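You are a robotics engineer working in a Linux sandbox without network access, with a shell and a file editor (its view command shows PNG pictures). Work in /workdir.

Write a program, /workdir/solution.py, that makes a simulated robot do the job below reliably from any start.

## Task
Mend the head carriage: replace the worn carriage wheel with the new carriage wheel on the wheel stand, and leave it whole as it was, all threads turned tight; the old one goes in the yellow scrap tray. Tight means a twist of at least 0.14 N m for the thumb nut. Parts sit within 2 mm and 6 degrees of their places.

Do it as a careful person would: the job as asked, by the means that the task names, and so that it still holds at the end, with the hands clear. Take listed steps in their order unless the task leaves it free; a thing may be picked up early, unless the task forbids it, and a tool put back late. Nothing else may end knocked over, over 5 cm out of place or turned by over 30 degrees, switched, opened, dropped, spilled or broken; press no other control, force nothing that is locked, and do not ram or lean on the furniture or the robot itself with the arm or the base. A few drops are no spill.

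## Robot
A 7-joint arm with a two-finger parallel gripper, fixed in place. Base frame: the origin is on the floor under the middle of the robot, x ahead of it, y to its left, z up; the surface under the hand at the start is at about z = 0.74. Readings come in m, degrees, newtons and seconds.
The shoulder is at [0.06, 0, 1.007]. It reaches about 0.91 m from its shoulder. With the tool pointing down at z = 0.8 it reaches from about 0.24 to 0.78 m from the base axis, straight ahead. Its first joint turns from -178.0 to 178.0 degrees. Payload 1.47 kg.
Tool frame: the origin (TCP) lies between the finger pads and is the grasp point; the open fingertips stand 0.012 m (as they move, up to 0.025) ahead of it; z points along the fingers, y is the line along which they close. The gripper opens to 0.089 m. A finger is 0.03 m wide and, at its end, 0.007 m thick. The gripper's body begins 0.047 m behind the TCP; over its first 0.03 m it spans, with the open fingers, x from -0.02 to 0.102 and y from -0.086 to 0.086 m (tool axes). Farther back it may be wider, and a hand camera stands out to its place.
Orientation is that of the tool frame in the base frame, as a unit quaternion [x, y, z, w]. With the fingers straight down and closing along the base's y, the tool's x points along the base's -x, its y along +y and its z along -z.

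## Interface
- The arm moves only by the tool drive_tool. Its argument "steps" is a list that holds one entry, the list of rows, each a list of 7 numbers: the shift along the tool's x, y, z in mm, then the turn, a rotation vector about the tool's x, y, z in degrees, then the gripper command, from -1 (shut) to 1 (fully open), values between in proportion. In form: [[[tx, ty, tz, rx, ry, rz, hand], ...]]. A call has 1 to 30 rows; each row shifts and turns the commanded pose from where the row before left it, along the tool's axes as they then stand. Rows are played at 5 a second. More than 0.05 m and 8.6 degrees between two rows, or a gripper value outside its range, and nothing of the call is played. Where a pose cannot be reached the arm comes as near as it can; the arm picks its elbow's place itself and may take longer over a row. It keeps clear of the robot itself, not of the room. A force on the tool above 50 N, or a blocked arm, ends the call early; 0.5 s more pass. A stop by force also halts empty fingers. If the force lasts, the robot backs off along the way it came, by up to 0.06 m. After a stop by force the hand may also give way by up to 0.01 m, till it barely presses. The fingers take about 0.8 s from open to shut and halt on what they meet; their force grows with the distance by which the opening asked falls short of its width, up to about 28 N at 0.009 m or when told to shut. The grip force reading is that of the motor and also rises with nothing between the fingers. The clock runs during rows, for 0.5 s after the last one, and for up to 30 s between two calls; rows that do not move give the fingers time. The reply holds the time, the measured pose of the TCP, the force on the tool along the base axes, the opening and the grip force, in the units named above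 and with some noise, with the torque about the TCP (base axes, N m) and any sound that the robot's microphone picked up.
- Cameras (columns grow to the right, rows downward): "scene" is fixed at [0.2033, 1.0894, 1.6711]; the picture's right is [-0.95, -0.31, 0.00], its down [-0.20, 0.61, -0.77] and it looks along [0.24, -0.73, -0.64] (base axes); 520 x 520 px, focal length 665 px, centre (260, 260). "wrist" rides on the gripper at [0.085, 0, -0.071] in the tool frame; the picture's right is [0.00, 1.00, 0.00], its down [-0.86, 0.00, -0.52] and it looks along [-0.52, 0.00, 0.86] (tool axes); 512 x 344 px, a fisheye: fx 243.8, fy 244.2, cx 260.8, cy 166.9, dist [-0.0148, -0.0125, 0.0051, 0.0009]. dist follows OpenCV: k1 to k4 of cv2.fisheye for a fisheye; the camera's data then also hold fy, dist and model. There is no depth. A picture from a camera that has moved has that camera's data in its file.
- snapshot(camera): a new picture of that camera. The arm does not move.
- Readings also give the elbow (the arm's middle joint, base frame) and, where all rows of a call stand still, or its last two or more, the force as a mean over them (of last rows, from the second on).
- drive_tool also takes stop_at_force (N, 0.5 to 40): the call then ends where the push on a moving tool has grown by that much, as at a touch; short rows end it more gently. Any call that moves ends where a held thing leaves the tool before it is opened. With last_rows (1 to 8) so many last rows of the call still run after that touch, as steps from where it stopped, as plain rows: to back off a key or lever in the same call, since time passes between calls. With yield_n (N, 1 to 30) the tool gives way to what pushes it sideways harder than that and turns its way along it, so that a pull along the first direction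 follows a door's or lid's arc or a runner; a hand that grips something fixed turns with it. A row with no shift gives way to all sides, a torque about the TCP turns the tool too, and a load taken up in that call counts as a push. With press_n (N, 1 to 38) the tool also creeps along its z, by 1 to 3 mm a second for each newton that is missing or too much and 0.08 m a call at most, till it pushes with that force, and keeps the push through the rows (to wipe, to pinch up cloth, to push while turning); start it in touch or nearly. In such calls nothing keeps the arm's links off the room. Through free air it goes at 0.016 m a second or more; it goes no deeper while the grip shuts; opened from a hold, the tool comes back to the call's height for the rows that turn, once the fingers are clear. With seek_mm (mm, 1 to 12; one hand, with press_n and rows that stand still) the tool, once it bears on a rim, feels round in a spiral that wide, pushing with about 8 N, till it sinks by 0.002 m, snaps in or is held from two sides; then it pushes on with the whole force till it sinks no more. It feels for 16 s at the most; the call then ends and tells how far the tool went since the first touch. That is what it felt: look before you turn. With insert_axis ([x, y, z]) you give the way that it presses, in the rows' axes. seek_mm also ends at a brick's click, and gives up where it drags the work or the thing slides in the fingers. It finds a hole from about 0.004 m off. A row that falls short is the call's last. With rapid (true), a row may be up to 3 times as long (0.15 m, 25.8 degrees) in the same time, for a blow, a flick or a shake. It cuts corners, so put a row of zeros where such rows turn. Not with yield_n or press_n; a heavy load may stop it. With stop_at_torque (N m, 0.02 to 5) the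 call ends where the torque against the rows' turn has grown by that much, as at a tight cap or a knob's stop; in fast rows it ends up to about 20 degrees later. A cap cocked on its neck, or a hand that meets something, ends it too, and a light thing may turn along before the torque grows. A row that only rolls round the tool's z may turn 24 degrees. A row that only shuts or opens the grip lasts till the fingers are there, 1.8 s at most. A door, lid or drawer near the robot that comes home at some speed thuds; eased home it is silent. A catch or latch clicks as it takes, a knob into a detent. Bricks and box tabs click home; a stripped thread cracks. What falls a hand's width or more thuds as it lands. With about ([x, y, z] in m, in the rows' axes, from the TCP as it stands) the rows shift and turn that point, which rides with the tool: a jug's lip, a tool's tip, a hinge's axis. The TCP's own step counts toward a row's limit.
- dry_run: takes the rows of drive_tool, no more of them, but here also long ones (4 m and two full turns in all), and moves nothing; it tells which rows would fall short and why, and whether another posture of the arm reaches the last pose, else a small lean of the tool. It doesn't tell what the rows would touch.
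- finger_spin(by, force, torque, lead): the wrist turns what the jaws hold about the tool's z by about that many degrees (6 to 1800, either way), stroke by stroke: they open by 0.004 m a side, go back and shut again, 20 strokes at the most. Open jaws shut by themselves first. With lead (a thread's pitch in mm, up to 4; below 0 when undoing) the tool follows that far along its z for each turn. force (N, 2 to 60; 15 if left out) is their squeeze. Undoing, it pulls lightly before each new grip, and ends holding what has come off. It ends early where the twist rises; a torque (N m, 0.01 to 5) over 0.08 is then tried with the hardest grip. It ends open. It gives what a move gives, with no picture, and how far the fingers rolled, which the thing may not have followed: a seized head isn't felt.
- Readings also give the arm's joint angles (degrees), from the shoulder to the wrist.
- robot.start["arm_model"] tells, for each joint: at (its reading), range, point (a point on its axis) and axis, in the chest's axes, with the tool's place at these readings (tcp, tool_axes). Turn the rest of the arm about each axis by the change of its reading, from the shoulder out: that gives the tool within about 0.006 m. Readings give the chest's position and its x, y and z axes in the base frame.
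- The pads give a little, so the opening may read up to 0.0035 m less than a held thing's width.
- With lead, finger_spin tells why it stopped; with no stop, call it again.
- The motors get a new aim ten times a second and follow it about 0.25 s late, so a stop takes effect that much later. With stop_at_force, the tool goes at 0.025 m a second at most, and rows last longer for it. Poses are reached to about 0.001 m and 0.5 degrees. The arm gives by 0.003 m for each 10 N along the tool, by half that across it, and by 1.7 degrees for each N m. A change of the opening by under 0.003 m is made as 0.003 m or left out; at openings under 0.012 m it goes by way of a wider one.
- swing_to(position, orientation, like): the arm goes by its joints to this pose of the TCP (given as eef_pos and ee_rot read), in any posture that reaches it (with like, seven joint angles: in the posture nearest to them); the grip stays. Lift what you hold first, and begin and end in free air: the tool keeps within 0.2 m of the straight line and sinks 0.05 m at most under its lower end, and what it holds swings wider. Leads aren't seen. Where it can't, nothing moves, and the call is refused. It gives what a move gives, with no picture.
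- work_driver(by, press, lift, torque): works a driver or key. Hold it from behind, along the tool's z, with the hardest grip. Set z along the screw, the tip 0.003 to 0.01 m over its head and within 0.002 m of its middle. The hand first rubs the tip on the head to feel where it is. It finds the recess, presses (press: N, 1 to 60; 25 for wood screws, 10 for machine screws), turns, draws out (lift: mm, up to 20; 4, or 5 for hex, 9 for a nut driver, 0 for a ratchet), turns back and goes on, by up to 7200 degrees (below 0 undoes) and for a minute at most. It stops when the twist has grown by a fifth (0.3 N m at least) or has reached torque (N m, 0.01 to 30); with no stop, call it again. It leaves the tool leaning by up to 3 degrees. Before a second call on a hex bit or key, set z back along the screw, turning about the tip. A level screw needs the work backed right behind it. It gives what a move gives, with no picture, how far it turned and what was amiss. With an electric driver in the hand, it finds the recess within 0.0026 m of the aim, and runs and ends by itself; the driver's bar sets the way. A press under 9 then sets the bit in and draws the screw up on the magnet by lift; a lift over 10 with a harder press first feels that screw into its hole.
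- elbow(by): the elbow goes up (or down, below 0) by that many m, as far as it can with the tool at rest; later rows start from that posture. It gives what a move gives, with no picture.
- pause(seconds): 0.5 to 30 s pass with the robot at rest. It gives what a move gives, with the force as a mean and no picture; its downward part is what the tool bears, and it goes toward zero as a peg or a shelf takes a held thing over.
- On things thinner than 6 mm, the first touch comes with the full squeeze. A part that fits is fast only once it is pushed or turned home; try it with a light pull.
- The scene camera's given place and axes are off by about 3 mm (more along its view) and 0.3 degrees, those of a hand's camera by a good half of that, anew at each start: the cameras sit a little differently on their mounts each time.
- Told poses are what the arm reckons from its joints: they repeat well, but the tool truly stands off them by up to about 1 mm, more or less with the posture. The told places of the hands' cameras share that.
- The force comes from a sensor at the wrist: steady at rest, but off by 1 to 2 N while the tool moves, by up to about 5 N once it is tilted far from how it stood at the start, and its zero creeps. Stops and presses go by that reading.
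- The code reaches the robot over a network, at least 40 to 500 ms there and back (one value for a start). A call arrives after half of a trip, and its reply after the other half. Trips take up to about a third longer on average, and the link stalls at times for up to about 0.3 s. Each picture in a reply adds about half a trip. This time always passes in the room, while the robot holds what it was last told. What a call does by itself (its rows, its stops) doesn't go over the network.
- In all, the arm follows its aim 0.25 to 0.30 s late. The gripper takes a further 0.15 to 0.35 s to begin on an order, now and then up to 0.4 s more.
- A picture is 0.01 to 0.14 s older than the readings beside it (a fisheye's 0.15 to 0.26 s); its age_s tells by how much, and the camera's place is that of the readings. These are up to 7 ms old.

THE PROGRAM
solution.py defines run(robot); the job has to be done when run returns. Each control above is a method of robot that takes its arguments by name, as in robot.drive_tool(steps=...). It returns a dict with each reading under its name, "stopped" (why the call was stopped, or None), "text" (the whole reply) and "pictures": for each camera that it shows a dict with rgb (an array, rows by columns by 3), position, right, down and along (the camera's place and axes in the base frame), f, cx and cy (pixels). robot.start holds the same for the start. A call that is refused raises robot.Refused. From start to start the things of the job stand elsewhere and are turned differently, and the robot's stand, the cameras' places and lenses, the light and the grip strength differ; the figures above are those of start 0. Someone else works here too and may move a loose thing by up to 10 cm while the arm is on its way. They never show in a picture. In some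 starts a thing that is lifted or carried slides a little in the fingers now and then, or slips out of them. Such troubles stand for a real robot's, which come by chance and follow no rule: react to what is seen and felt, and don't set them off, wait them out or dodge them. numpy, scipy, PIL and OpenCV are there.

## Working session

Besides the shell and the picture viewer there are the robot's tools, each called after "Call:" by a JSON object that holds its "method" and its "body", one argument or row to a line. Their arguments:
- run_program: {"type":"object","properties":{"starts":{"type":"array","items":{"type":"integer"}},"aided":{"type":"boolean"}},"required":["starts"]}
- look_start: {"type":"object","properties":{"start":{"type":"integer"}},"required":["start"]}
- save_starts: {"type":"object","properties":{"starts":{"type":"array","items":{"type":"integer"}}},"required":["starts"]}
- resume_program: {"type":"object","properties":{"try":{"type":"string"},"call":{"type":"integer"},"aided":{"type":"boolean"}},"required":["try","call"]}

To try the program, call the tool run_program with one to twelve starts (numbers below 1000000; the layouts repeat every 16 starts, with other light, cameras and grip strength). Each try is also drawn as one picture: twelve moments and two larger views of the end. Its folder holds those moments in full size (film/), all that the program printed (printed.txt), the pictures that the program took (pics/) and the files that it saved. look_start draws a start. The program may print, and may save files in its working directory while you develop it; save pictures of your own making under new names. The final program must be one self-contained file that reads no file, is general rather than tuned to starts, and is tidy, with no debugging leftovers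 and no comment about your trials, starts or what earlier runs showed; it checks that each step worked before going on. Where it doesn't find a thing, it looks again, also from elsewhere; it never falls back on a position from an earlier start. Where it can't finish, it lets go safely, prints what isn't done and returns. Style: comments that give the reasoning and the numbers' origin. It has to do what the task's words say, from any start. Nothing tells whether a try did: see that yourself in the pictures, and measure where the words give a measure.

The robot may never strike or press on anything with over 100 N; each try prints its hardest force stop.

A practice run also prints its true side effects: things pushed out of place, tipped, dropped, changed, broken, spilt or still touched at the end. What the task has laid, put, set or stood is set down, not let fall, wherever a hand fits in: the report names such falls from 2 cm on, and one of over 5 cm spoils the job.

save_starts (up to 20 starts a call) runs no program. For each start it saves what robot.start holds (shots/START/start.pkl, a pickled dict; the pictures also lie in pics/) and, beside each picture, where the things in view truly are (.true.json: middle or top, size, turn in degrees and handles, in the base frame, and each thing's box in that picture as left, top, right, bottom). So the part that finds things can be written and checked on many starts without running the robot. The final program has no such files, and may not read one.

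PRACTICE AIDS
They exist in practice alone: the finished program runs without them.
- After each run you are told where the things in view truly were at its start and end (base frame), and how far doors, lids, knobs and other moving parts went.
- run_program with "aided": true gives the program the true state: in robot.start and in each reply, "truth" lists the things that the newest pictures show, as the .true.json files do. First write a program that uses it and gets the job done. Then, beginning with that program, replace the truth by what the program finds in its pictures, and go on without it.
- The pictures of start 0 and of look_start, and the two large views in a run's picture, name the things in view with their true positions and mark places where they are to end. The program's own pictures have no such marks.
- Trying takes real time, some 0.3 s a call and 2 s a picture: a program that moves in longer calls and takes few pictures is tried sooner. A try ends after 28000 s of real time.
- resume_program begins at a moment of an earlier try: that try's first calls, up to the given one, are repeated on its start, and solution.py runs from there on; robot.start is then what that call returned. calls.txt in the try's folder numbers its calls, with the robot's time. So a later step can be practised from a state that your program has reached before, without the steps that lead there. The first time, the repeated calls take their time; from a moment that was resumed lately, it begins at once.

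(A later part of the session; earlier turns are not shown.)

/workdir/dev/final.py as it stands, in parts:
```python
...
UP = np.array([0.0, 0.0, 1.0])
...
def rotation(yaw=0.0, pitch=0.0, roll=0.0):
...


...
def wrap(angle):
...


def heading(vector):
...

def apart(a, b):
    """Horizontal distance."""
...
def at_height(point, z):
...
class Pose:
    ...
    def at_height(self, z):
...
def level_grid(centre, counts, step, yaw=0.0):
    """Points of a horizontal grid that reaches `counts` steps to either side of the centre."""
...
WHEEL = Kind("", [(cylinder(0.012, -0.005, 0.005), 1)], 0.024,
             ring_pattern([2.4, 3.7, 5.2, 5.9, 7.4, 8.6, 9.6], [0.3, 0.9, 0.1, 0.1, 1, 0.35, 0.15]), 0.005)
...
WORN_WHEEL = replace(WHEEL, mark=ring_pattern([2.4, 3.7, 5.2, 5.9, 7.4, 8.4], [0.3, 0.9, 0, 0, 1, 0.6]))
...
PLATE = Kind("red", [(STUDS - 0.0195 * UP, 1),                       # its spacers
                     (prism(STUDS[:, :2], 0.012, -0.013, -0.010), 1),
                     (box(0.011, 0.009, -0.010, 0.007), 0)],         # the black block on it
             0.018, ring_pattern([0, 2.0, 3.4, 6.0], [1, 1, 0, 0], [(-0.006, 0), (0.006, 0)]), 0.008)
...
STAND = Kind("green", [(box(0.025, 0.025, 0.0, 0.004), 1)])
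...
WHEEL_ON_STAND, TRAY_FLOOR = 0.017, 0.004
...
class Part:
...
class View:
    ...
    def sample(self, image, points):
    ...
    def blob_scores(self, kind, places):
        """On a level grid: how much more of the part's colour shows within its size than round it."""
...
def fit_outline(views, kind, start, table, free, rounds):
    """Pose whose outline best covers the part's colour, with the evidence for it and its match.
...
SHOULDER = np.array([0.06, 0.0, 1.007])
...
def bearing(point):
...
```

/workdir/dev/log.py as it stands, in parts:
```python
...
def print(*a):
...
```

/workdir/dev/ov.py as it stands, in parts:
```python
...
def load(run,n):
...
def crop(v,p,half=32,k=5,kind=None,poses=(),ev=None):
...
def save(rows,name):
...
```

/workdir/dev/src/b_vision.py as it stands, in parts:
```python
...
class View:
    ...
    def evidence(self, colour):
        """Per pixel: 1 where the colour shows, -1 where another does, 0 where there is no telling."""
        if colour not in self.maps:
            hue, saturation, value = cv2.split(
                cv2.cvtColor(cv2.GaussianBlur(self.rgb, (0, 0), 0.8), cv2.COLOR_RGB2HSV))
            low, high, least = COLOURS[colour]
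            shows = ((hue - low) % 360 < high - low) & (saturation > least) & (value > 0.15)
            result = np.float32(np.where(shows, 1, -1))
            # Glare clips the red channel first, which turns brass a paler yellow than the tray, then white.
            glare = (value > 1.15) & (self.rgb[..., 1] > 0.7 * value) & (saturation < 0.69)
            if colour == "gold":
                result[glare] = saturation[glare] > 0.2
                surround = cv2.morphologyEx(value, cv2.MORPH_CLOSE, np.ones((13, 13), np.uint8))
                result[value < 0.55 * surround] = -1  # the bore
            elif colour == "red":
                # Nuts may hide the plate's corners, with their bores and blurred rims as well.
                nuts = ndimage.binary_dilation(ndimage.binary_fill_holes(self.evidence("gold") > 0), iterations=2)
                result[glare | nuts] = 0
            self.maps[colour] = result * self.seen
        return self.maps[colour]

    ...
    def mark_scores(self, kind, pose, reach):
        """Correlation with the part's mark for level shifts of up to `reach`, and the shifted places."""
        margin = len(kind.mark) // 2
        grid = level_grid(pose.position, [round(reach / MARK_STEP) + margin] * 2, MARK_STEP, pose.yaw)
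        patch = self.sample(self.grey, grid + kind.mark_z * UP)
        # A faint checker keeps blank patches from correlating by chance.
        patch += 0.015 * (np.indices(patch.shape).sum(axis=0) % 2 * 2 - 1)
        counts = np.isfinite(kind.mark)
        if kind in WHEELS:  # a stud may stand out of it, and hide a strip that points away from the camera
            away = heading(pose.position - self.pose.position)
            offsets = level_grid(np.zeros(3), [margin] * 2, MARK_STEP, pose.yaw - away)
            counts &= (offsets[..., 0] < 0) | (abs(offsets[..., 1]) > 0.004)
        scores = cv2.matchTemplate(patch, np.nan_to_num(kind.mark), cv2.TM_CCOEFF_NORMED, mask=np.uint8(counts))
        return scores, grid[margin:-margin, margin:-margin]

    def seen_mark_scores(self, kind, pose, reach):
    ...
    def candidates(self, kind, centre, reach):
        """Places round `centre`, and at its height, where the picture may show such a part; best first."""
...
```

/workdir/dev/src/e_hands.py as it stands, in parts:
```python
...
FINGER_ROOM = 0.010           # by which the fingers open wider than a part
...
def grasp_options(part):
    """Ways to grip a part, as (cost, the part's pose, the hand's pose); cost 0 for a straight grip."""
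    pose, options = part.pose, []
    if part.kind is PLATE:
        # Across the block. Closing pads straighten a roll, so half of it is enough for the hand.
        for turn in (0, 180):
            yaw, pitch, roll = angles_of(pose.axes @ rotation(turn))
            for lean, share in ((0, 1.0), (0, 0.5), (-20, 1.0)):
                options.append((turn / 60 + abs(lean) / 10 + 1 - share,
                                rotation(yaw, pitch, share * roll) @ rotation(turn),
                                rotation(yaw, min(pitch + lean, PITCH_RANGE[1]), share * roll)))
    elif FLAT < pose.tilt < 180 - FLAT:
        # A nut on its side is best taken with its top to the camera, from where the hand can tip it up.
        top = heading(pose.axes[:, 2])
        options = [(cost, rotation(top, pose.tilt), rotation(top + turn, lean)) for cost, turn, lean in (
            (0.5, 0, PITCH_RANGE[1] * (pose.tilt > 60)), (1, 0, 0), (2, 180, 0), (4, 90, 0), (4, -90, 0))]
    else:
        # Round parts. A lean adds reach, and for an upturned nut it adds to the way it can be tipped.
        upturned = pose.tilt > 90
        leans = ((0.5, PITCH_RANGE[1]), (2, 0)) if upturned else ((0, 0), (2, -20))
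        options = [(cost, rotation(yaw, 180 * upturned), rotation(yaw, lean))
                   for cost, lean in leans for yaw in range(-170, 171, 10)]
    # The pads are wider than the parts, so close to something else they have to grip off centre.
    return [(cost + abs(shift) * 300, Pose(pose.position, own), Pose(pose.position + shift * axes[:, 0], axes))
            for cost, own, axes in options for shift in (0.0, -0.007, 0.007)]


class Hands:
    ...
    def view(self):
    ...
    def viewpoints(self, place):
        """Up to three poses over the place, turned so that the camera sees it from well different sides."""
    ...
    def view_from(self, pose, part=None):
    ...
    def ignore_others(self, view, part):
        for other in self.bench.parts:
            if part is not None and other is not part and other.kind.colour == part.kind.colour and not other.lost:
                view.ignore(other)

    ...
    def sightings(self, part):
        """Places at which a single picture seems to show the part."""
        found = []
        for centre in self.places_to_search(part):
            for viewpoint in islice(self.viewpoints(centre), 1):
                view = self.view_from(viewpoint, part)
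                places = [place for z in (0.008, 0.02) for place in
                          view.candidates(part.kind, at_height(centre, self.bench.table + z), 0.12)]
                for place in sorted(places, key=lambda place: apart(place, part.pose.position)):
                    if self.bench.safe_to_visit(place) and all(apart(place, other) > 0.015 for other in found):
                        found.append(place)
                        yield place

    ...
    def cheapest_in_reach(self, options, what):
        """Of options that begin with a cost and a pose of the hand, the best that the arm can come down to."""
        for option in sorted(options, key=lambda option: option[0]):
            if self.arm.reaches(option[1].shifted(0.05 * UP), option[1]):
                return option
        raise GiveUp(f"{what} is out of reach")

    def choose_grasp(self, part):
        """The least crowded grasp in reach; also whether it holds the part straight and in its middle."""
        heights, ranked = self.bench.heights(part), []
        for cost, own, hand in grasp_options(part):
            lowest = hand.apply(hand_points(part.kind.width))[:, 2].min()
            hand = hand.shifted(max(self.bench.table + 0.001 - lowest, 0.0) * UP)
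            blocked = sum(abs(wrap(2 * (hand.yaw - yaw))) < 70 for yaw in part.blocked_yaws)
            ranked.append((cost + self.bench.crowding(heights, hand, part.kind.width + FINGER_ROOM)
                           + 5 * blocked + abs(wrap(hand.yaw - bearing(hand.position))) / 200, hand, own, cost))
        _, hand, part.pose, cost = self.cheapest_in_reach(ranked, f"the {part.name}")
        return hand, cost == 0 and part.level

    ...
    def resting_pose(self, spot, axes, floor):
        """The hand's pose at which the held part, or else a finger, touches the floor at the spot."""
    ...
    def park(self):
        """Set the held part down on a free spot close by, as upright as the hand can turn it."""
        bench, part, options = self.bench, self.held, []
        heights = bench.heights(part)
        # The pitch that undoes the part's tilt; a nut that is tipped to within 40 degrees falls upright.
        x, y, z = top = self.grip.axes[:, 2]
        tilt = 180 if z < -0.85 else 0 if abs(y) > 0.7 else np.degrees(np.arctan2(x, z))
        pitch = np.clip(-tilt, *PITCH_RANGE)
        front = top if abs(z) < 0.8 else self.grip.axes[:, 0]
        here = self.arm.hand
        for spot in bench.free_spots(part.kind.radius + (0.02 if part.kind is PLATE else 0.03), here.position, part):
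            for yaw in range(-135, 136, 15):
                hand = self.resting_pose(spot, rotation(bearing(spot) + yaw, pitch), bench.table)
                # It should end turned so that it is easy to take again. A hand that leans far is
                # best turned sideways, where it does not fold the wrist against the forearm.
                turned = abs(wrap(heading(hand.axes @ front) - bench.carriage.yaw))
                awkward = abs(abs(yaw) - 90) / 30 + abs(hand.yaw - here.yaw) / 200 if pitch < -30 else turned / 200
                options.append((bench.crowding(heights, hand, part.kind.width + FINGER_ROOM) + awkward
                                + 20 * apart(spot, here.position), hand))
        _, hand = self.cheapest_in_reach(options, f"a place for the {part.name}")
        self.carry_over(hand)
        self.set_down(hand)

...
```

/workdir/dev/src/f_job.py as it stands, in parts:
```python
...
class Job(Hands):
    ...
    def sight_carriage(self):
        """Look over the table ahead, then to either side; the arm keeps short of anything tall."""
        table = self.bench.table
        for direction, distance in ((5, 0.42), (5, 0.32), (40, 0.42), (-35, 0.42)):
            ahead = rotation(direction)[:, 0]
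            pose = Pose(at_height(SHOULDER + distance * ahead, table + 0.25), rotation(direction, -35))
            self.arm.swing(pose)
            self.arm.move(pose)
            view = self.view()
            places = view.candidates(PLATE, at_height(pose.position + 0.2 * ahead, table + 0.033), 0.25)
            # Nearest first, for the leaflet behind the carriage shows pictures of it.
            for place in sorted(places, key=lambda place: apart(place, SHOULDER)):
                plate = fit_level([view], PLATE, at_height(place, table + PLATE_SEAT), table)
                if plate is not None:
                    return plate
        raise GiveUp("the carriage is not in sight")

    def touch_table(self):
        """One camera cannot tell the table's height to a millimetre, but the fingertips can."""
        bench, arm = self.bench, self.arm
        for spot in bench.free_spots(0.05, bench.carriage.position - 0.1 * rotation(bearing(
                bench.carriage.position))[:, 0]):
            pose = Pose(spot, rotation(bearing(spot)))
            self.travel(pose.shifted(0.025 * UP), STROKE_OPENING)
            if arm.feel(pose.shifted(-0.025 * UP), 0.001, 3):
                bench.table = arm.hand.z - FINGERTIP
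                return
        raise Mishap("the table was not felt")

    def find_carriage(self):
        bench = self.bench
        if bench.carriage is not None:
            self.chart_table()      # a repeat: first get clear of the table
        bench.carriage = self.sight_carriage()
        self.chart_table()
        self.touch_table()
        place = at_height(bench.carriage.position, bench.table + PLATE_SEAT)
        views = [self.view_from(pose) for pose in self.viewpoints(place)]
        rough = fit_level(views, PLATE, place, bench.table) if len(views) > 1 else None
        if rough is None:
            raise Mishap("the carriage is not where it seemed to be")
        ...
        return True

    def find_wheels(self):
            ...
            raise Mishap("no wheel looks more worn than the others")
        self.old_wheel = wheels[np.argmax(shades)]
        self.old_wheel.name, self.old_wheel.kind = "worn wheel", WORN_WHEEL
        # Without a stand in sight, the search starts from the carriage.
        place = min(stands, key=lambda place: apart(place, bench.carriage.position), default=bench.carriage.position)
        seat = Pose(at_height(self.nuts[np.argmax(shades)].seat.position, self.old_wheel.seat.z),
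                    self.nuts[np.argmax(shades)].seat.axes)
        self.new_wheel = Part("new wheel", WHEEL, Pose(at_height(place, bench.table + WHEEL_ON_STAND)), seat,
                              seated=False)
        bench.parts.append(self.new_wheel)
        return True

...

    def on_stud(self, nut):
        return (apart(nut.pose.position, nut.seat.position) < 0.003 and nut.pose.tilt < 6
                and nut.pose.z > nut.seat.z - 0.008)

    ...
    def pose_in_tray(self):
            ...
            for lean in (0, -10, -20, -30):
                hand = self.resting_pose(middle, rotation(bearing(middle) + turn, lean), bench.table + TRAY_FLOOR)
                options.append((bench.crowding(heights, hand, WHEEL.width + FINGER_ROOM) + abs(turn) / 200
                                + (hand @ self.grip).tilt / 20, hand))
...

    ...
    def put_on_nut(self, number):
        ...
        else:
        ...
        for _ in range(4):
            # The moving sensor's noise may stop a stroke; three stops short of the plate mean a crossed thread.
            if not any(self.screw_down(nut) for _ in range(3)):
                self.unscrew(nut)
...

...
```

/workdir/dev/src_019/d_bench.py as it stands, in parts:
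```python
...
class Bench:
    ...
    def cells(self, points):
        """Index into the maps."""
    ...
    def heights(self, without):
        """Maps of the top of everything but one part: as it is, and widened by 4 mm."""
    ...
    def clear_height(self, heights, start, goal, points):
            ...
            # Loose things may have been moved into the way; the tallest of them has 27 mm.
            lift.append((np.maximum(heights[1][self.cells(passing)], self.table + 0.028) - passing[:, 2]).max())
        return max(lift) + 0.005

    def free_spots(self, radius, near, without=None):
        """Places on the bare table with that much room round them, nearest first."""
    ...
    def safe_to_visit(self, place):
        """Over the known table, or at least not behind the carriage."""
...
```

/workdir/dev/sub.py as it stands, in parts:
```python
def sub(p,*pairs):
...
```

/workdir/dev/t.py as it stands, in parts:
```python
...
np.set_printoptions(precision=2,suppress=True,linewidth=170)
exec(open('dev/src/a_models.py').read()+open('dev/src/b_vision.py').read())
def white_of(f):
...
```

```bash
cd /workdir; python3 - <<'E'
exec(open('dev/sub.py').read())
sub('b_vision.py',
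('''                nuts = ndimage.binary_dilation(ndimage.binary_fill_holes(self.evidence("gold") > 0), iterations=2)
                result[glare | nuts] = 0
''','''                nuts = ndimage.binary_fill_holes(self.evidence("gold") > 0)
                result[glare | ndimage.binary_dilation(nuts, iterations=2)] = 0
'''),
('''        scores = cv2.matchTemplate(patch, np.nan_to_num(kind.mark), cv2.TM_CCOEFF_NORMED, mask=np.uint8(counts))
''','''        scores = cv2.matchTemplate(patch, np.nan_to_num(kind.mark), cv2.TM_CCOEFF_NORMED,
                                   mask=np.uint8(counts))
'''))
sub('d_bench.py',
('''            lift.append((np.maximum(heights[1][self.cells(passing)], self.table + 0.028) - passing[:, 2]).max())
''','''            tops = np.maximum(heights[1][self.cells(passing)], self.table + 0.028)
            lift.append((tops - passing[:, 2]).max())
'''))
sub('e_hands.py',
('''    return [(cost + abs(shift) * 300, Pose(pose.position, own), Pose(pose.position + shift * axes[:, 0], axes))
            for cost, own, axes in options for shift in (0.0, -0.007, 0.007)]
''','''    return [(cost + 2.1 * abs(side), Pose(pose.position, own),
             Pose(pose.position + side * 0.007 * axes[:, 0], axes))
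            for cost, own, axes in options for side in (0, -1, 1)]
'''),
('''        view = self.view()
        self.ignore_others(view, part)
        return view
''','''        view = self.view()
        if part is not None:
            self.ignore_others(view, part)
        return view
'''),
('''            if part is not None and other is not part and other.kind.colour == part.kind.colour and not other.lost:
''','''            if other is not part and other.kind.colour == part.kind.colour and not other.lost:
'''),
('''                    if self.bench.safe_to_visit(place) and all(apart(place, other) > 0.015 for other in found):
''','''                    if self.bench.safe_to_visit(place) and all(apart(place, old) > 0.015 for old in found):
'''),
('''        """Of options that begin with a cost and a pose of the hand, the best that the arm can come down to."""
''','''        """Of options that begin with a cost and a hand pose, the best that the arm can come down to."""
'''),
('''            ranked.append((cost + self.bench.crowding(heights, hand, part.kind.width + FINGER_ROOM)
                           + 5 * blocked + abs(wrap(hand.yaw - bearing(hand.position))) / 200, hand, own, cost))
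''','''            turned = abs(wrap(hand.yaw - bearing(hand.position)))
            crowding = self.bench.crowding(heights, hand, part.kind.width + FINGER_ROOM)
            ranked.append((cost + crowding + 5 * blocked + turned / 200, hand, own, cost))
'''),
('''        here = self.arm.hand
        for spot in bench.free_spots(part.kind.radius + (0.02 if part.kind is PLATE else 0.03), here.position, part):
''','''        here = self.arm.hand
        room = part.kind.radius + (0.02 if part.kind is PLATE else 0.03)  # for the fingers as well
        for spot in bench.free_spots(room, here.position, part):
'''),
('''                # It should end turned so that it is easy to take again. A hand that leans far is
                # best turned sideways, where it does not fold the wrist against the forearm.
                turned = abs(wrap(heading(hand.axes @ front) - bench.carriage.yaw))
                awkward = abs(abs(yaw) - 90) / 30 + abs(hand.yaw - here.yaw) / 200 if pitch < -30 else turned / 200
''','''                if pitch < -30:  # best turned sideways, or the wrist folds against the forearm
                    awkward = abs(abs(yaw) - 90) / 30 + abs(hand.yaw - here.yaw) / 200
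                else:            # the part should end turned so that it is easy to take again
                    awkward = abs(wrap(heading(hand.axes @ front) - bench.carriage.yaw)) / 200
'''))
sub('f_job.py',
('''        for spot in bench.free_spots(0.05, bench.carriage.position - 0.1 * rotation(bearing(
                bench.carriage.position))[:, 0]):
''','''        centre = bench.carriage.position
        for spot in bench.free_spots(0.05, centre - 0.1 * rotation(bearing(centre))[:, 0]):
'''),
('''        bench = self.bench
        wheels = [part for part in bench.parts if part.kind is WHEEL]
        stands = [place for place in self.overview.candidates(
            STAND, at_height(bench.carriage.position, bench.table + 0.004), 0.4) if bench.safe_to_visit(place)]
        views = [self.view_from(pose) for pose in self.viewpoints(bench.carriage.position)]
''','''        bench, centre = self.bench, self.bench.carriage.position
        wheels = [part for part in bench.parts if part.kind is WHEEL]
        views = [self.view_from(pose) for pose in self.viewpoints(centre)]
'''),
('''        self.old_wheel = wheels[np.argmax(shades)]
        self.old_wheel.name, self.old_wheel.kind = "worn wheel", WORN_WHEEL
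        # Without a stand in sight, the search starts from the carriage.
        place = min(stands, key=lambda place: apart(place, bench.carriage.position), default=bench.carriage.position)
        seat = Pose(at_height(self.nuts[np.argmax(shades)].seat.position, self.old_wheel.seat.z),
                    self.nuts[np.argmax(shades)].seat.axes)
        self.new_wheel = Part("new wheel", WHEEL, Pose(at_height(place, bench.table + WHEEL_ON_STAND)), seat,
                              seated=False)
''','''        worn = np.argmax(shades)
        self.old_wheel = wheels[worn]
        self.old_wheel.name, self.old_wheel.kind = "worn wheel", WORN_WHEEL
        stands = self.overview.candidates(STAND, at_height(centre, bench.table + 0.004), 0.4)
        # Without a stand in sight, the search starts from the carriage.
        stand = min(filter(bench.safe_to_visit, stands), key=partial(apart, centre), default=centre)
        # The nut's seat is the closest measure of where that stud is.
        self.new_wheel = Part("new wheel", WHEEL, Pose(at_height(stand, bench.table + WHEEL_ON_STAND)),
                              self.nuts[worn].seat.at_height(self.old_wheel.seat.z), seated=False)
'''),
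('''                hand = self.resting_pose(middle, rotation(bearing(middle) + turn, lean), bench.table + TRAY_FLOOR)
''','''                axes = rotation(bearing(middle) + turn, lean)
                hand = self.resting_pose(middle, axes, bench.table + TRAY_FLOOR)
'''),
('''            # The moving sensor's noise may stop a stroke; three stops short of the plate mean a crossed thread.
''','''            # Noise may stop a stroke, but three stops short of the plate mean a crossed thread.
'''),
('''    def on_stud(self, nut):
''','''    @staticmethod
    def on_stud(nut):
'''),
('''key=lambda place: apart(place, SHOULDER)):''','''key=partial(apart, SHOULDER)):'''))
E
dev/build.sh; for f in dev/src/*.py; do awk -v f=$f 'length>110{print f":"NR": "length": "$0}' $f; done
```

```text
1376 dev/final.py
```

Call:
{"method": "run_program", "body": {
  "starts": [1,6,11,17,22,27,20,23,31,18,29,16],
  "aided": true
}}

```text
start 1: the program ran to its end; ended at 1446 s after 594 calls; force stops 0; side effects: none; picture: runs/020_start1/film.png
truly, at the start (base frame, m): carriage wheel middle [0.616, 0.06, 0.759], turned -90.0 degrees; carriage wheel middle [0.466, -0.012, 0.757], turned -91.0 degrees; front plate middle [0.586, 0.088, 0.778], turned -90.0 degrees; thumb nut middle [0.616, 0.116, 0.78], turned -90.0 degrees; thumb nut middle [0.616, 0.06, 0.78], turned -90.0 degrees; thumb nut middle [0.555, 0.088, 0.78], turned -90.0 degrees; worn carriage wheel middle [0.555, 0.088, 0.759], turned -90.0 degrees; yellow scrap tray top [0.595, 0.318, 0.744], turned -90.0 degrees; scrap tray middle [0.595, 0.318, 0.752], turned -90.0 degrees; wheel stand middle [0.466, -0.012, 0.748], turned -91.0 degrees
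truly, at the end (base frame, m): carriage wheel middle [0.616, 0.116, 0.759], turned -90.0 degrees; carriage wheel middle [0.616, 0.06, 0.759], turned -90.0 degrees; carriage wheel middle [0.555, 0.088, 0.759], turned -61.0 degrees; front plate middle [0.585, 0.088, 0.778], turned -90.0 degrees; thumb nut middle [0.616, 0.116, 0.781], turned -94.0 degrees; thumb nut middle [0.616, 0.06, 0.781], turned -96.0 degrees; thumb nut middle [0.555, 0.088, 0.781], turned -113.0 degrees; worn carriage wheel middle [0.596, 0.323, 0.749], turned -70.0 degrees; yellow scrap tray top [0.595, 0.318, 0.744], turned -90.0 degrees; scrap tray middle [0.595, 0.318, 0.752], turned -90.0 degrees; carriage leaflet middle [0.871, 0.129, 0.873], turned -77.0 degrees; wheel stand middle [0.466, -0.012, 0.748], turned -91.0 degrees
Thumb nut 3 holds 0.21 N m.
Thumb nut 2 holds 0.21 N m.
Thumb nut 1 holds 0.23 N m.
The new wheel is in, the carriage is whole and tight, the worn wheel is in the tray.

start 6: the program ran to its end; ended at 1366 s after 581 calls; force stops 0; side effects: none; picture: runs/020_start6/film.png
truly, at the start (base frame, m): carriage wheel middle [0.666, 0.01, 0.759], turned -90.0 degrees; carriage wheel middle [0.628, -0.079, 0.757], turned -65.0 degrees; front plate middle [0.636, 0.038, 0.778], turned -90.0 degrees; thumb nut middle [0.666, 0.066, 0.78], turned -90.0 degrees; thumb nut middle [0.666, 0.01, 0.78], turned -90.0 degrees; thumb nut middle [0.605, 0.038, 0.78], turned -90.0 degrees; worn carriage wheel middle [0.605, 0.038, 0.759], turned -90.0 degrees; yellow scrap tray top [0.645, 0.268, 0.744], turned -90.0 degrees; scrap tray middle [0.645, 0.268, 0.752], turned -90.0 degrees
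truly, at the end (base frame, m): carriage wheel middle [0.666, 0.066, 0.759], turned -90.0 degrees; carriage wheel middle [0.666, 0.01, 0.759], turned -90.0 degrees; carriage wheel middle [0.606, 0.038, 0.759], turned -25.0 degrees; front plate middle [0.636, 0.037, 0.778], turned -90.0 degrees; thumb nut middle [0.666, 0.066, 0.781], turned -100.0 degrees; thumb nut middle [0.666, 0.01, 0.781], turned -90.0 degrees; thumb nut middle [0.605, 0.038, 0.781], turned -100.0 degrees; worn carriage wheel middle [0.646, 0.271, 0.749], turned -66.0 degrees; yellow scrap tray top [0.645, 0.268, 0.744], turned -90.0 degrees; scrap tray middle [0.645, 0.268, 0.752], turned -90.0 degrees; carriage leaflet middle [0.941, 0.021, 0.873], turned -103.0 degrees; wheel stand middle [0.628, -0.079, 0.748], turned -65.0 degrees
Thumb nut 3 holds 0.21 N m.
Thumb nut 2 holds 0.21 N m.
Thumb nut 1 holds 0.21 N m.
The new wheel is in, the carriage is whole and tight, the worn wheel is in the tray.

start 11: the program ran to its end; ended at 1520 s after 625 calls; force stops 0; side effects: none; picture: runs/020_start11/film.png
truly, at the start (base frame, m): carriage wheel middle [0.616, 0.116, 0.759], turned -90.0 degrees; carriage wheel middle [0.616, 0.06, 0.759], turned -90.0 degrees; carriage wheel middle [0.711, -0.085, 0.757], turned -64.0 degrees; front plate middle [0.586, 0.088, 0.778], turned -90.0 degrees; thumb nut middle [0.616, 0.116, 0.78], turned -90.0 degrees; thumb nut middle [0.616, 0.06, 0.78], turned -90.0 degrees; thumb nut middle [0.555, 0.088, 0.78], turned -90.0 degrees; worn carriage wheel middle [0.555, 0.088, 0.759], turned -90.0 degrees; yellow scrap tray top [0.595, 0.318, 0.744], turned -90.0 degrees; scrap tray middle [0.595, 0.318, 0.752], turned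 -90.0 degrees
truly, at the end (base frame, m): carriage wheel middle [0.616, 0.116, 0.759], turned -90.0 degrees; carriage wheel middle [0.616, 0.06, 0.759], turned -90.0 degrees; carriage wheel middle [0.556, 0.088, 0.759], turned 48.0 degrees; front plate middle [0.585, 0.088, 0.778], turned -90.0 degrees; thumb nut middle [0.616, 0.116, 0.781], turned 8.0 degrees; thumb nut middle [0.616, 0.06, 0.781], turned -97.0 degrees; thumb nut middle [0.555, 0.088, 0.781], turned -112.0 degrees; worn carriage wheel middle [0.596, 0.323, 0.749], turned -69.0 degrees; yellow scrap tray top [0.595, 0.318, 0.744], turned -90.0 degrees; scrap tray middle [0.595, 0.318, 0.752], turned -90.0 degrees; carriage leaflet middle [0.883, 0.195, 0.873], turned -90.0 degrees
Trying again: the new wheel has slid in the fingers.
Thumb nut 3 holds 0.21 N m.
Trying again: the thumb nut has slid in the fingers.
Thumb nut 2 holds 0.21 N m.
Thumb nut 1 holds 0.22 N m.
The new wheel is in, the carriage is whole and tight, the worn wheel is in the tray.

start 17: the program ran to its end; ended at 1490 s after 598 calls; force stops 0; side effects: none; picture: runs/020_start17/film.png
truly, at the start (base frame, m): carriage wheel middle [0.616, 0.06, 0.759], turned -90.0 degrees; carriage wheel middle [0.466, -0.012, 0.757], turned -91.0 degrees; front plate middle [0.586, 0.088, 0.778], turned -90.0 degrees; thumb nut middle [0.616, 0.116, 0.78], turned -90.0 degrees; thumb nut middle [0.616, 0.06, 0.78], turned -90.0 degrees; thumb nut middle [0.555, 0.088, 0.78], turned -90.0 degrees; worn carriage wheel middle [0.555, 0.088, 0.759], turned -90.0 degrees; yellow scrap tray top [0.595, 0.318, 0.744], turned -90.0 degrees; scrap tray middle [0.595, 0.318, 0.752], turned -90.0 degrees
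truly, at the end (base frame, m): carriage wheel middle [0.616, 0.116, 0.759], turned -90.0 degrees; carriage wheel middle [0.616, 0.059, 0.759], turned -90.0 degrees; carriage wheel middle [0.556, 0.088, 0.759], turned -61.0 degrees; front plate middle [0.586, 0.088, 0.778], turned -90.0 degrees; thumb nut middle [0.616, 0.116, 0.781], turned -95.0 degrees; thumb nut middle [0.616, 0.06, 0.781], turned -95.0 degrees; thumb nut middle [0.555, 0.088, 0.781], turned -135.0 degrees; worn carriage wheel middle [0.595, 0.321, 0.749], turned -69.0 degrees; yellow scrap tray top [0.595, 0.318, 0.744], turned -90.0 degrees; scrap tray middle [0.595, 0.318, 0.752], turned -90.0 degrees; carriage leaflet middle [0.871, 0.129, 0.873], turned -77.0 degrees; wheel stand middle [0.466, -0.012, 0.748], turned -91.0 degrees
Trying again: the thread did not catch.
Thumb nut 3 holds 0.23 N m.
Thumb nut 2 holds 0.22 N m.
Thumb nut 1 holds 0.24 N m.
The new wheel is in, the carriage is whole and tight, the worn wheel is in the tray.

start 22: the program ran to its end; ended at 1393 s after 604 calls; force stops 0; side effects: none; picture: runs/020_start22/film.png
truly, at the start (base frame, m): carriage wheel middle [0.666, 0.066, 0.759], turned -90.0 degrees; carriage wheel middle [0.628, -0.079, 0.757], turned -65.0 degrees; front plate middle [0.636, 0.038, 0.778], turned -90.0 degrees; thumb nut middle [0.666, 0.066, 0.78], turned -90.0 degrees; thumb nut middle [0.666, 0.01, 0.78], turned -90.0 degrees; thumb nut middle [0.605, 0.038, 0.78], turned -90.0 degrees; worn carriage wheel middle [0.605, 0.038, 0.759], turned -90.0 degrees; yellow scrap tray top [0.645, 0.268, 0.744], turned -90.0 degrees; wheel stand middle [0.628, -0.079, 0.748], turned -65.0 degrees; gold stepper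 driver middle [0.608, -0.245, 0.755], turned -90.0 degrees; scrap tray middle [0.645, 0.268, 0.752], turned -90.0 degrees; blue stepper driver middle [0.66, -0.245, 0.755], turned -90.0 degrees; blue stepper driver middle [0.608, -0.295, 0.755], turned -90.0 degrees; antistatic mat middle [0.66, -0.27, 0.742], turned -90.0 degrees; gold stepper driver middle [0.66, -0.295, 0.755], turned -90.0 degrees
truly, at the end (base frame, m): carriage wheel middle [0.666, 0.066, 0.759], turned -90.0 degrees; carriage wheel middle [0.605, 0.038, 0.759], turned -25.0 degrees; front plate middle [0.635, 0.038, 0.778], turned -90.0 degrees; thumb nut middle [0.666, 0.066, 0.781], turned -91.0 degrees; thumb nut middle [0.666, 0.01, 0.78], turned -94.0 degrees; thumb nut middle [0.605, 0.038, 0.781], turned -100.0 degrees; worn carriage wheel middle [0.644, 0.271, 0.749], turned -64.0 degrees; yellow scrap tray top [0.645, 0.268, 0.744], turned -90.0 degrees; scrap tray middle [0.645, 0.268, 0.752], turned -90.0 degrees; carriage leaflet middle [0.941, 0.021, 0.873], turned -103.0 degrees; wheel stand middle [0.628, -0.079, 0.748], turned -65.0 degrees
Thumb nut 3 holds 0.22 N m.
Thumb nut 2 holds 0.21 N m.
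Thumb nut 1 holds 0.29 N m.
The new wheel is in, the carriage is whole and tight, the worn wheel is in the tray.

start 27: the program ran to its end; ended at 1418 s after 561 calls; force stops 0; side effects: none; picture: runs/020_start27/film.png
truly, at the start (base frame, m): carriage wheel middle [0.616, 0.116, 0.759], turned -90.0 degrees; carriage wheel middle [0.711, -0.085, 0.757], turned -64.0 degrees; front plate middle [0.586, 0.088, 0.778], turned -90.0 degrees; thumb nut middle [0.616, 0.116, 0.78], turned -90.0 degrees; thumb nut middle [0.616, 0.06, 0.78], turned -90.0 degrees; thumb nut middle [0.555, 0.088, 0.78], turned -90.0 degrees; worn carriage wheel middle [0.555, 0.088, 0.759], turned -90.0 degrees; yellow scrap tray top [0.595, 0.318, 0.744], turned -90.0 degrees; gold stepper driver middle [0.558, -0.195, 0.755], turned -90.0 degrees; blue stepper driver middle [0.61, -0.195, 0.755], turned -90.0 degrees; blue stepper driver middle [0.558, -0.245, 0.755], turned -90.0 degrees; antistatic mat middle [0.61, -0.22, 0.742], turned -90.0 degrees; gold stepper driver middle [0.61, -0.245, 0.755], turned -90.0 degrees; wheel stand middle [0.711, -0.085, 0.748], turned -64.0 degrees; blue stepper driver middle [0.662, -0.245, 0.755], turned -90.0 degrees
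truly, at the end (base frame, m): carriage wheel middle [0.616, 0.116, 0.759], turned -90.0 degrees; carriage wheel middle [0.556, 0.088, 0.759], turned 45.0 degrees; front plate middle [0.586, 0.088, 0.778], turned -90.0 degrees; thumb nut middle [0.616, 0.116, 0.781], turned -94.0 degrees; thumb nut middle [0.616, 0.06, 0.781], turned -89.0 degrees; thumb nut middle [0.555, 0.088, 0.781], turned -113.0 degrees; worn carriage wheel middle [0.596, 0.322, 0.749], turned -70.0 degrees; yellow scrap tray top [0.595, 0.318, 0.744], turned -90.0 degrees; scrap tray middle [0.595, 0.318, 0.752], turned -90.0 degrees; carriage leaflet middle [0.883, 0.194, 0.873], turned -90.0 degrees
Thumb nut 3 holds 0.21 N m.
Thumb nut 2 holds 0.21 N m.
Thumb nut 1 holds 0.21 N m.
The new wheel is in, the carriage is whole and tight, the worn wheel is in the tray.

start 20: the program ran to its end; ended at 1441 s after 626 calls; force stops 0; side effects: none; picture: runs/020_start20/film.png
truly, at the start (base frame, m): carriage wheel middle [0.666, 0.066, 0.759], turned -90.0 degrees; carriage wheel middle [0.523, -0.087, 0.757], turned -115.0 degrees; front plate middle [0.636, 0.038, 0.778], turned -90.0 degrees; thumb nut middle [0.666, 0.066, 0.78], turned -90.0 degrees; thumb nut middle [0.666, 0.01, 0.78], turned -90.0 degrees; thumb nut middle [0.605, 0.038, 0.78], turned -90.0 degrees; worn carriage wheel middle [0.605, 0.038, 0.759], turned -90.0 degrees; yellow scrap tray top [0.645, 0.268, 0.744], turned -90.0 degrees; wheel stand middle [0.523, -0.087, 0.748], turned -115.0 degrees; scrap tray middle [0.645, 0.268, 0.752], turned -90.0 degrees; gold stepper driver middle [0.608, -0.245, 0.755], turned -90.0 degrees; carriage leaflet middle [0.84, 0.051, 0.873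], turned -92.0 degrees
truly, at the end (base frame, m): carriage wheel middle [0.666, 0.066, 0.759], turned -90.0 degrees; carriage wheel middle [0.666, 0.009, 0.759], turned -90.0 degrees; carriage wheel middle [0.605, 0.038, 0.759], turned -75.0 degrees; front plate middle [0.635, 0.038, 0.778], turned -90.0 degrees; thumb nut middle [0.666, 0.066, 0.781], turned -110.0 degrees; thumb nut middle [0.666, 0.01, 0.781], turned -90.0 degrees; thumb nut middle [0.605, 0.038, 0.781], turned -107.0 degrees; worn carriage wheel middle [0.646, 0.27, 0.749], turned -35.0 degrees; yellow scrap tray top [0.645, 0.268, 0.744], turned -90.0 degrees; scrap tray middle [0.645, 0.268, 0.752], turned -90.0 degrees; carriage leaflet middle [0.84, 0.051, 0.873], turned -92.0 degrees; wheel stand middle [0.523, -0.087, 0.748], turned -115.0 degrees
Trying again: the part slipped out of the fingers.
Thumb nut 3 holds 0.22 N m.
Thumb nut 2 holds 0.21 N m.
Thumb nut 1 holds 0.23 N m.
The new wheel is in, the carriage is whole and tight, the worn wheel is in the tray.

start 23: the program ran to its end; ended at 1446 s after 615 calls; force stops 0; side effects: none; picture: runs/020_start23/film.png
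truly, at the start (base frame, m): carriage wheel middle [0.716, 0.11, 0.759], turned -90.0 degrees; carriage wheel middle [0.628, -0.023, 0.757], turned -113.0 degrees; front plate middle [0.686, 0.138, 0.778], turned -90.0 degrees; thumb nut middle [0.716, 0.166, 0.78], turned -90.0 degrees; thumb nut middle [0.716, 0.11, 0.78], turned -90.0 degrees; thumb nut middle [0.655, 0.138, 0.78], turned -90.0 degrees; worn carriage wheel middle [0.655, 0.138, 0.759], turned -90.0 degrees; yellow scrap tray top [0.695, 0.368, 0.744], turned -90.0 degrees
truly, at the end (base frame, m): carriage wheel middle [0.716, 0.166, 0.759], turned -90.0 degrees; carriage wheel middle [0.716, 0.11, 0.759], turned -90.0 degrees; carriage wheel middle [0.655, 0.138, 0.759], turned -83.0 degrees; front plate middle [0.685, 0.138, 0.778], turned -90.0 degrees; thumb nut middle [0.716, 0.166, 0.781], turned -93.0 degrees; thumb nut middle [0.716, 0.11, 0.781], turned -125.0 degrees; thumb nut middle [0.655, 0.138, 0.781], turned -121.0 degrees; worn carriage wheel middle [0.697, 0.372, 0.749], turned -71.0 degrees; yellow scrap tray top [0.695, 0.368, 0.744], turned -90.0 degrees; scrap tray middle [0.695, 0.368, 0.752], turned -90.0 degrees; carriage leaflet middle [0.927, 0.226, 0.873], turned -76.0 degrees; wheel stand middle [0.628, -0.023, 0.748], turned -113.0 degrees
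Thumb nut 3 holds 0.22 N m.
Trying again: the thumb nut is no longer where it was.
Thumb nut 2 holds 0.21 N m.
Thumb nut 1 holds 0.24 N m.
The new wheel is in, the carriage is whole and tight, the worn wheel is in the tray.

start 31: the program ran to its end; ended at 1356 s after 557 calls; force stops 0; side effects: none; picture: runs/020_start31/film.png
truly, at the start (base frame, m): carriage wheel middle [0.616, 0.11, 0.759], turned -90.0 degrees; carriage wheel middle [0.647, -0.045, 0.757], turned -128.0 degrees; front plate middle [0.586, 0.138, 0.778], turned -90.0 degrees; thumb nut middle [0.616, 0.166, 0.78], turned -90.0 degrees; thumb nut middle [0.616, 0.11, 0.78], turned -90.0 degrees; thumb nut middle [0.555, 0.138, 0.78], turned -90.0 degrees; worn carriage wheel middle [0.555, 0.138, 0.759], turned -90.0 degrees; yellow scrap tray top [0.607, 0.266, 0.744], turned -71.0 degrees; scrap tray middle [0.607, 0.266, 0.752], turned -71.0 degrees
truly, at the end (base frame, m): carriage wheel middle [0.616, 0.166, 0.759], turned -90.0 degrees; carriage wheel middle [0.616, 0.11, 0.759], turned -90.0 degrees; carriage wheel middle [0.556, 0.138, 0.759], turned -98.0 degrees; front plate middle [0.586, 0.138, 0.778], turned -90.0 degrees; thumb nut middle [0.616, 0.166, 0.781], turned -85.0 degrees; thumb nut middle [0.616, 0.11, 0.781], turned -90.0 degrees; thumb nut middle [0.555, 0.138, 0.78], turned -124.0 degrees; worn carriage wheel middle [0.608, 0.268, 0.749], turned -84.0 degrees; yellow scrap tray top [0.607, 0.266, 0.744], turned -71.0 degrees; scrap tray middle [0.607, 0.266, 0.752], turned -71.0 degrees; carriage leaflet middle [0.901, 0.144, 0.873], turned -88.0 degrees; wheel stand middle [0.647, -0.045, 0.748], turned -128.0 degrees
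Thumb nut 3 holds 0.24 N m.
Thumb nut 2 holds 0.23 N m.
Thumb nut 1 holds 0.21 N m.
The new wheel is in, the carriage is whole and tight, the worn wheel is in the tray.

start 18: the program ran to its end; ended at 1472 s after 580 calls; force stops 0; side effects: none; picture: runs/020_start18/film.png
truly, at the start (base frame, m): carriage wheel middle [0.766, -0.04, 0.759], turned -90.0 degrees; carriage wheel middle [0.619, -0.117, 0.757], turned -107.0 degrees; front plate middle [0.736, -0.012, 0.778], turned -90.0 degrees; thumb nut middle [0.766, 0.016, 0.78], turned -90.0 degrees; thumb nut middle [0.766, -0.04, 0.78], turned -90.0 degrees; thumb nut middle [0.705, -0.012, 0.78], turned -90.0 degrees; worn carriage wheel middle [0.705, -0.012, 0.759], turned -90.0 degrees; yellow scrap tray top [0.745, 0.218, 0.744], turned -90.0 degrees; wheel stand middle [0.619, -0.117, 0.748], turned -107.0 degrees
truly, at the end (base frame, m): carriage wheel middle [0.766, 0.016, 0.759], turned -90.0 degrees; carriage wheel middle [0.766, -0.04, 0.759], turned -90.0 degrees; carriage wheel middle [0.705, -0.012, 0.759], turned -68.0 degrees; front plate middle [0.735, -0.012, 0.778], turned -90.0 degrees; thumb nut middle [0.766, 0.016, 0.781], turned -119.0 degrees; thumb nut middle [0.766, -0.04, 0.781], turned -77.0 degrees; thumb nut middle [0.705, -0.012, 0.781], turned -107.0 degrees; worn carriage wheel middle [0.745, 0.221, 0.749], turned -72.0 degrees; yellow scrap tray top [0.745, 0.218, 0.744], turned -90.0 degrees; scrap tray middle [0.745, 0.218, 0.752], turned -90.0 degrees; carriage leaflet middle [1.015, 0.026, 0.873], turned -81.0 degrees; wheel stand middle [0.619, -0.117, 0.748], turned -107.0 degrees
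Thumb nut 3 holds 0.21 N m.
Thumb nut 2 holds 0.21 N m.
Thumb nut 1 holds 0.21 N m.
The new wheel is in, the carriage is whole and tight, the worn wheel is in the tray.

start 29: the program ran to its end; ended at 1458 s after 629 calls; force stops 0; side effects: none; picture: runs/020_start29/film.png
truly, at the start (base frame, m): carriage wheel middle [0.716, 0.066, 0.759], turned -90.0 degrees; carriage wheel middle [0.753, -0.1, 0.757], turned -108.0 degrees; front plate middle [0.686, 0.038, 0.778], turned -90.0 degrees; thumb nut middle [0.716, 0.066, 0.78], turned -90.0 degrees; thumb nut middle [0.716, 0.01, 0.78], turned -90.0 degrees; thumb nut middle [0.655, 0.038, 0.78], turned -90.0 degrees; worn carriage wheel middle [0.655, 0.038, 0.759], turned -90.0 degrees; yellow scrap tray top [0.695, 0.268, 0.744], turned -90.0 degrees
truly, at the end (base frame, m): carriage wheel middle [0.716, 0.066, 0.759], turned -90.0 degrees; carriage wheel middle [0.655, 0.038, 0.759], turned -58.0 degrees; front plate middle [0.686, 0.038, 0.778], turned -90.0 degrees; thumb nut middle [0.716, 0.066, 0.781], turned 88.0 degrees; thumb nut middle [0.716, 0.01, 0.781], turned -89.0 degrees; thumb nut middle [0.655, 0.038, 0.781], turned -106.0 degrees; worn carriage wheel middle [0.695, 0.27, 0.749], turned -67.0 degrees; yellow scrap tray top [0.695, 0.268, 0.744], turned -90.0 degrees; scrap tray middle [0.695, 0.268, 0.752], turned -90.0 degrees; carriage leaflet middle [0.967, 0.019, 0.873], turned -96.0 degrees; wheel stand middle [0.753, -0.1, 0.748], turned -108.0 degrees
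Thumb nut 3 holds 0.24 N m.
Trying again: the part slipped out of the fingers.
Thumb nut 2 holds 0.21 N m.
Thumb nut 1 holds 0.23 N m.
The new wheel is in, the carriage is whole and tight, the worn wheel is in the tray.

start 16: the program ran to its end; ended at 19 s after 13 calls; force stops 0; side effects: none; picture: runs/020_start16/film.png
truly, at the start (base frame, m): carriage wheel middle [0.566, 0.166, 0.759], turned -90.0 degrees; carriage wheel middle [0.566, 0.11, 0.759], turned -90.0 degrees; carriage wheel middle [0.403, -0.022, 0.757], turned -59.0 degrees; front plate middle [0.536, 0.138, 0.778], turned -90.0 degrees; thumb nut middle [0.566, 0.166, 0.78], turned -90.0 degrees; thumb nut middle [0.566, 0.11, 0.78], turned -90.0 degrees; thumb nut middle [0.505, 0.138, 0.78], turned -90.0 degrees; worn carriage wheel middle [0.505, 0.138, 0.759], turned -90.0 degrees; yellow scrap tray top [0.545, 0.368, 0.744], turned -90.0 degrees; blue stepper driver middle [0.508, -0.195, 0.755], turned -90.0 degrees; gold stepper driver middle [0.508, -0.145, 0.755], turned -90.0 degrees; gold stepper driver middle [0.56, -0.195, 0.755], turned -90.0 degrees; blue stepper driver middle [0.56, -0.145, 0.755], turned -90.0 degrees; antistatic mat middle [0.56, -0.17, 0.742], turned -90.0 degrees; blue stepper driver middle [0.612, -0.195, 0.755], turned -90.0 degrees; wheel stand middle [0.403, -0.022, 0.748], turned -59.0 degrees
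truly, at the end (base frame, m): carriage wheel middle [0.566, 0.166, 0.759], turned -90.0 degrees; carriage wheel middle [0.566, 0.11, 0.759], turned -90.0 degrees; carriage wheel middle [0.403, -0.022, 0.757], turned -59.0 degrees; front plate middle [0.536, 0.138, 0.778], turned -90.0 degrees; thumb nut middle [0.566, 0.166, 0.78], turned -90.0 degrees; thumb nut middle [0.566, 0.11, 0.78], turned -90.0 degrees; thumb nut middle [0.505, 0.138, 0.78], turned -90.0 degrees; worn carriage wheel middle [0.505, 0.138, 0.759], turned -90.0 degrees; yellow scrap tray top [0.545, 0.368, 0.744], turned -90.0 degrees; blue stepper driver middle [0.508, -0.195, 0.755], turned -90.0 degrees; gold stepper driver middle [0.508, -0.145, 0.755], turned -90.0 degrees; gold stepper driver middle [0.56, -0.195, 0.755], turned -90.0 degrees; blue stepper driver middle [0.56, -0.145, 0.755], turned -90.0 degrees; antistatic mat middle [0.56, -0.17, 0.742], turned -90.0 degrees; blue stepper driver middle [0.612, -0.195, 0.755], turned -90.0 degrees; wheel stand middle [0.403, -0.022, 0.748], turned -59.0 degrees
Stopped: the carriage is not in sight. Not done: find the carriage; take off thumb nut 1; take off thumb nut 2; take off thumb nut 3; take off the front plate; tell the worn wheel from the others; put the worn wheel in the scrap tray; fit the new wheel; put the front plate back; screw thumb nut 3 tight; screw thumb nut 2 tight; screw thumb nut 1 tight; see that the worn wheel is still in the tray.
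```

```bash
cd /workdir; cat runs/020_start16/log.txt | cut -c1-160; python3 - <<'E'
exec(open('dev/ov.py').read())
rows=[]
for n in (1,2):
    v,d=load('020_start16',n); print(d['white'])
    rows.append([np.uint8(d['pictures']['wrist']['rgb']),np.uint8(np.dstack([v.evidence('red')*127+128]*3))])
p=np.array([0.543,0.138,0.7835])
v,d=load('020_start16',1)
rows.append([crop(v,p,50,4,PLATE,[Pose(p)]),crop(v,p,50,4,PLATE,[Pose(p)],ev='red')])
save(rows,'a.png')
for n in (1,2):
    v,d=load('020_start16',n)
    print(v.candidates(PLATE,np.array([0.68,0.05,0.773]),0.25), v.blob_scores(PLATE,level_grid(p-0.01*UP,(30,30),0.002)).max(), fit_outline([v],PLATE,Pose(p),0.74,[0,1,5],3))
    q=v.sample(v.rgb,[p+np.array([[0.018,0,-0.01],[0,0.015,-0.01],[0,-0.015,-0.01],[-0.018,0,-0.01]])]); print(q,cv2.cvtColor(q,cv2.COLOR_RGB2HSV))
E
```

```text
> find_carriage
> sight_carriage
      swing c1 t4 [0.4783 0.0363 0.99  ] [  5.1 -34.9   0.1] F [-0.7, -0.3, -1.3] Tz 0.01 w 0.0888 j [-10, -13, 9]  
      drive2 c2 t5 [0.4783 0.0363 0.9899] [  4.6 -35.1  -0. ] F [-0.9, -0.5, -1.0] Tz 0.04 w 0.0888 j [-10, -14, 10]  
      snap 1 call 3
      swing c4 t7 [0.3786 0.0275 0.9899] [  5.1 -35.2  -0. ] F [-0.3, 0.1, -1.0] Tz -0.01 w 0.0888 j [0, 0, 0]  
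      drive2 c5 t8 [0.3787 0.0279 0.9901] [  5.1 -35.1  -0. ] F [-0.5, 0.4, -0.6] Tz -0.04 w 0.0888 j [0, 0, 0]  
      snap 2 call 6
      swing c7 t11 [0.3822 0.2697 0.99  ] [ 39.8 -34.9  -0. ] F [-0.7, -0.5, -0.8] Tz -0.01 w 0.0888 j [12, 15, -11]  
      drive2 c8 t13 [0.3813 0.2707 0.99  ] [ 40.3 -34.9  -0.1] F [-0.2, -0.5, -0.8] Tz 0.01 w 0.0888 j [12, 16, -12]  
      snap 3 call 9
      swing c10 t16 [ 0.4045 -0.2413  0.9904] [-34.8 -35.2   0.1] F [-0.4, 0.6, -0.7] Tz -0.02 w 0.0888 j [11, 15, -11]  
      drive2 c11 t17 [ 0.4036 -0.2401  0.9892] [-35.4 -34.7  -0.1] F [-0.4, 0.3, -0.8] Tz 0.0 w 0.0888 j [12, 15, -10]  
      snap 4 call 12
## Stopped: the carriage is not in sight. Not done: find the carriage; take off thumb nut 1; take off thumb nut 2; take off thumb nut 3; take off the front plat
> withdraw
> free_hand
      drive3 c13 t19 [ 0.4034 -0.2401  0.9392] [-35.4 -34.7  -0.1] F [0.1, 1.0, -1.0] Tz -0.07 w 0.0888 j [12, 16, -11]  
END t 19.1 calls 13 snaps 4
[239. 245. 242.]
[239. 245. 242.]
[array([0.544, 0.138, 0.773])] 0.32378057 (Pose(position=array([0.54614622, 0.1394215 , 0.7835    ]), axes=array([[ 0.99999513,  0.00312158,  0.        ],
       [-0.00312158,  0.99999513,  0.        ],
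       [ 0.        ,  0.        ,  1.        ]])), np.float64(287.01177978515625), np.float64(0.18383863143771287))
[[[0.77034026 0.3605389  0.3281815 ]
  [0.43522817 0.23635206 0.22298715]
  [1.0613354  0.36378747 0.31055093]
  [1.0644614  0.2950255  0.25603694]]] [[[4.390828   0.5739784  0.77034026]
  [3.7782242  0.48765448 0.43522817]
  [4.2544723  0.707396   1.0613354 ]
  [2.8936698  0.759468   1.0644614 ]]]
[array([0.544, 0.134, 0.773])] 0.33878517 (Pose(position=array([0.54427935, 0.13819124, 0.7835    ]), axes=array([[ 0.99966813, -0.02576084,  0.        ],
       [ 0.02576084,  0.99966813,  0.        ],
       [ 0.        ,  0.        ,  1.        ]])), np.float64(399.6902160644531), np.float64(0.34440102845014803))
[[[0.25426582 0.17220981 0.16927622]
  [0.45910695 0.19247448 0.18115638]
  [1.0669456  0.31635842 0.27945828]
  [0.9842606  0.45115593 0.3620141 ]]] [[[2.071021   0.33425474 0.25426582]
  [2.4431891  0.6054156  0.45910695]
  [2.8114836  0.73807627 1.0669456 ]
  [8.595481   0.63219684 0.9842606 ]]]
```

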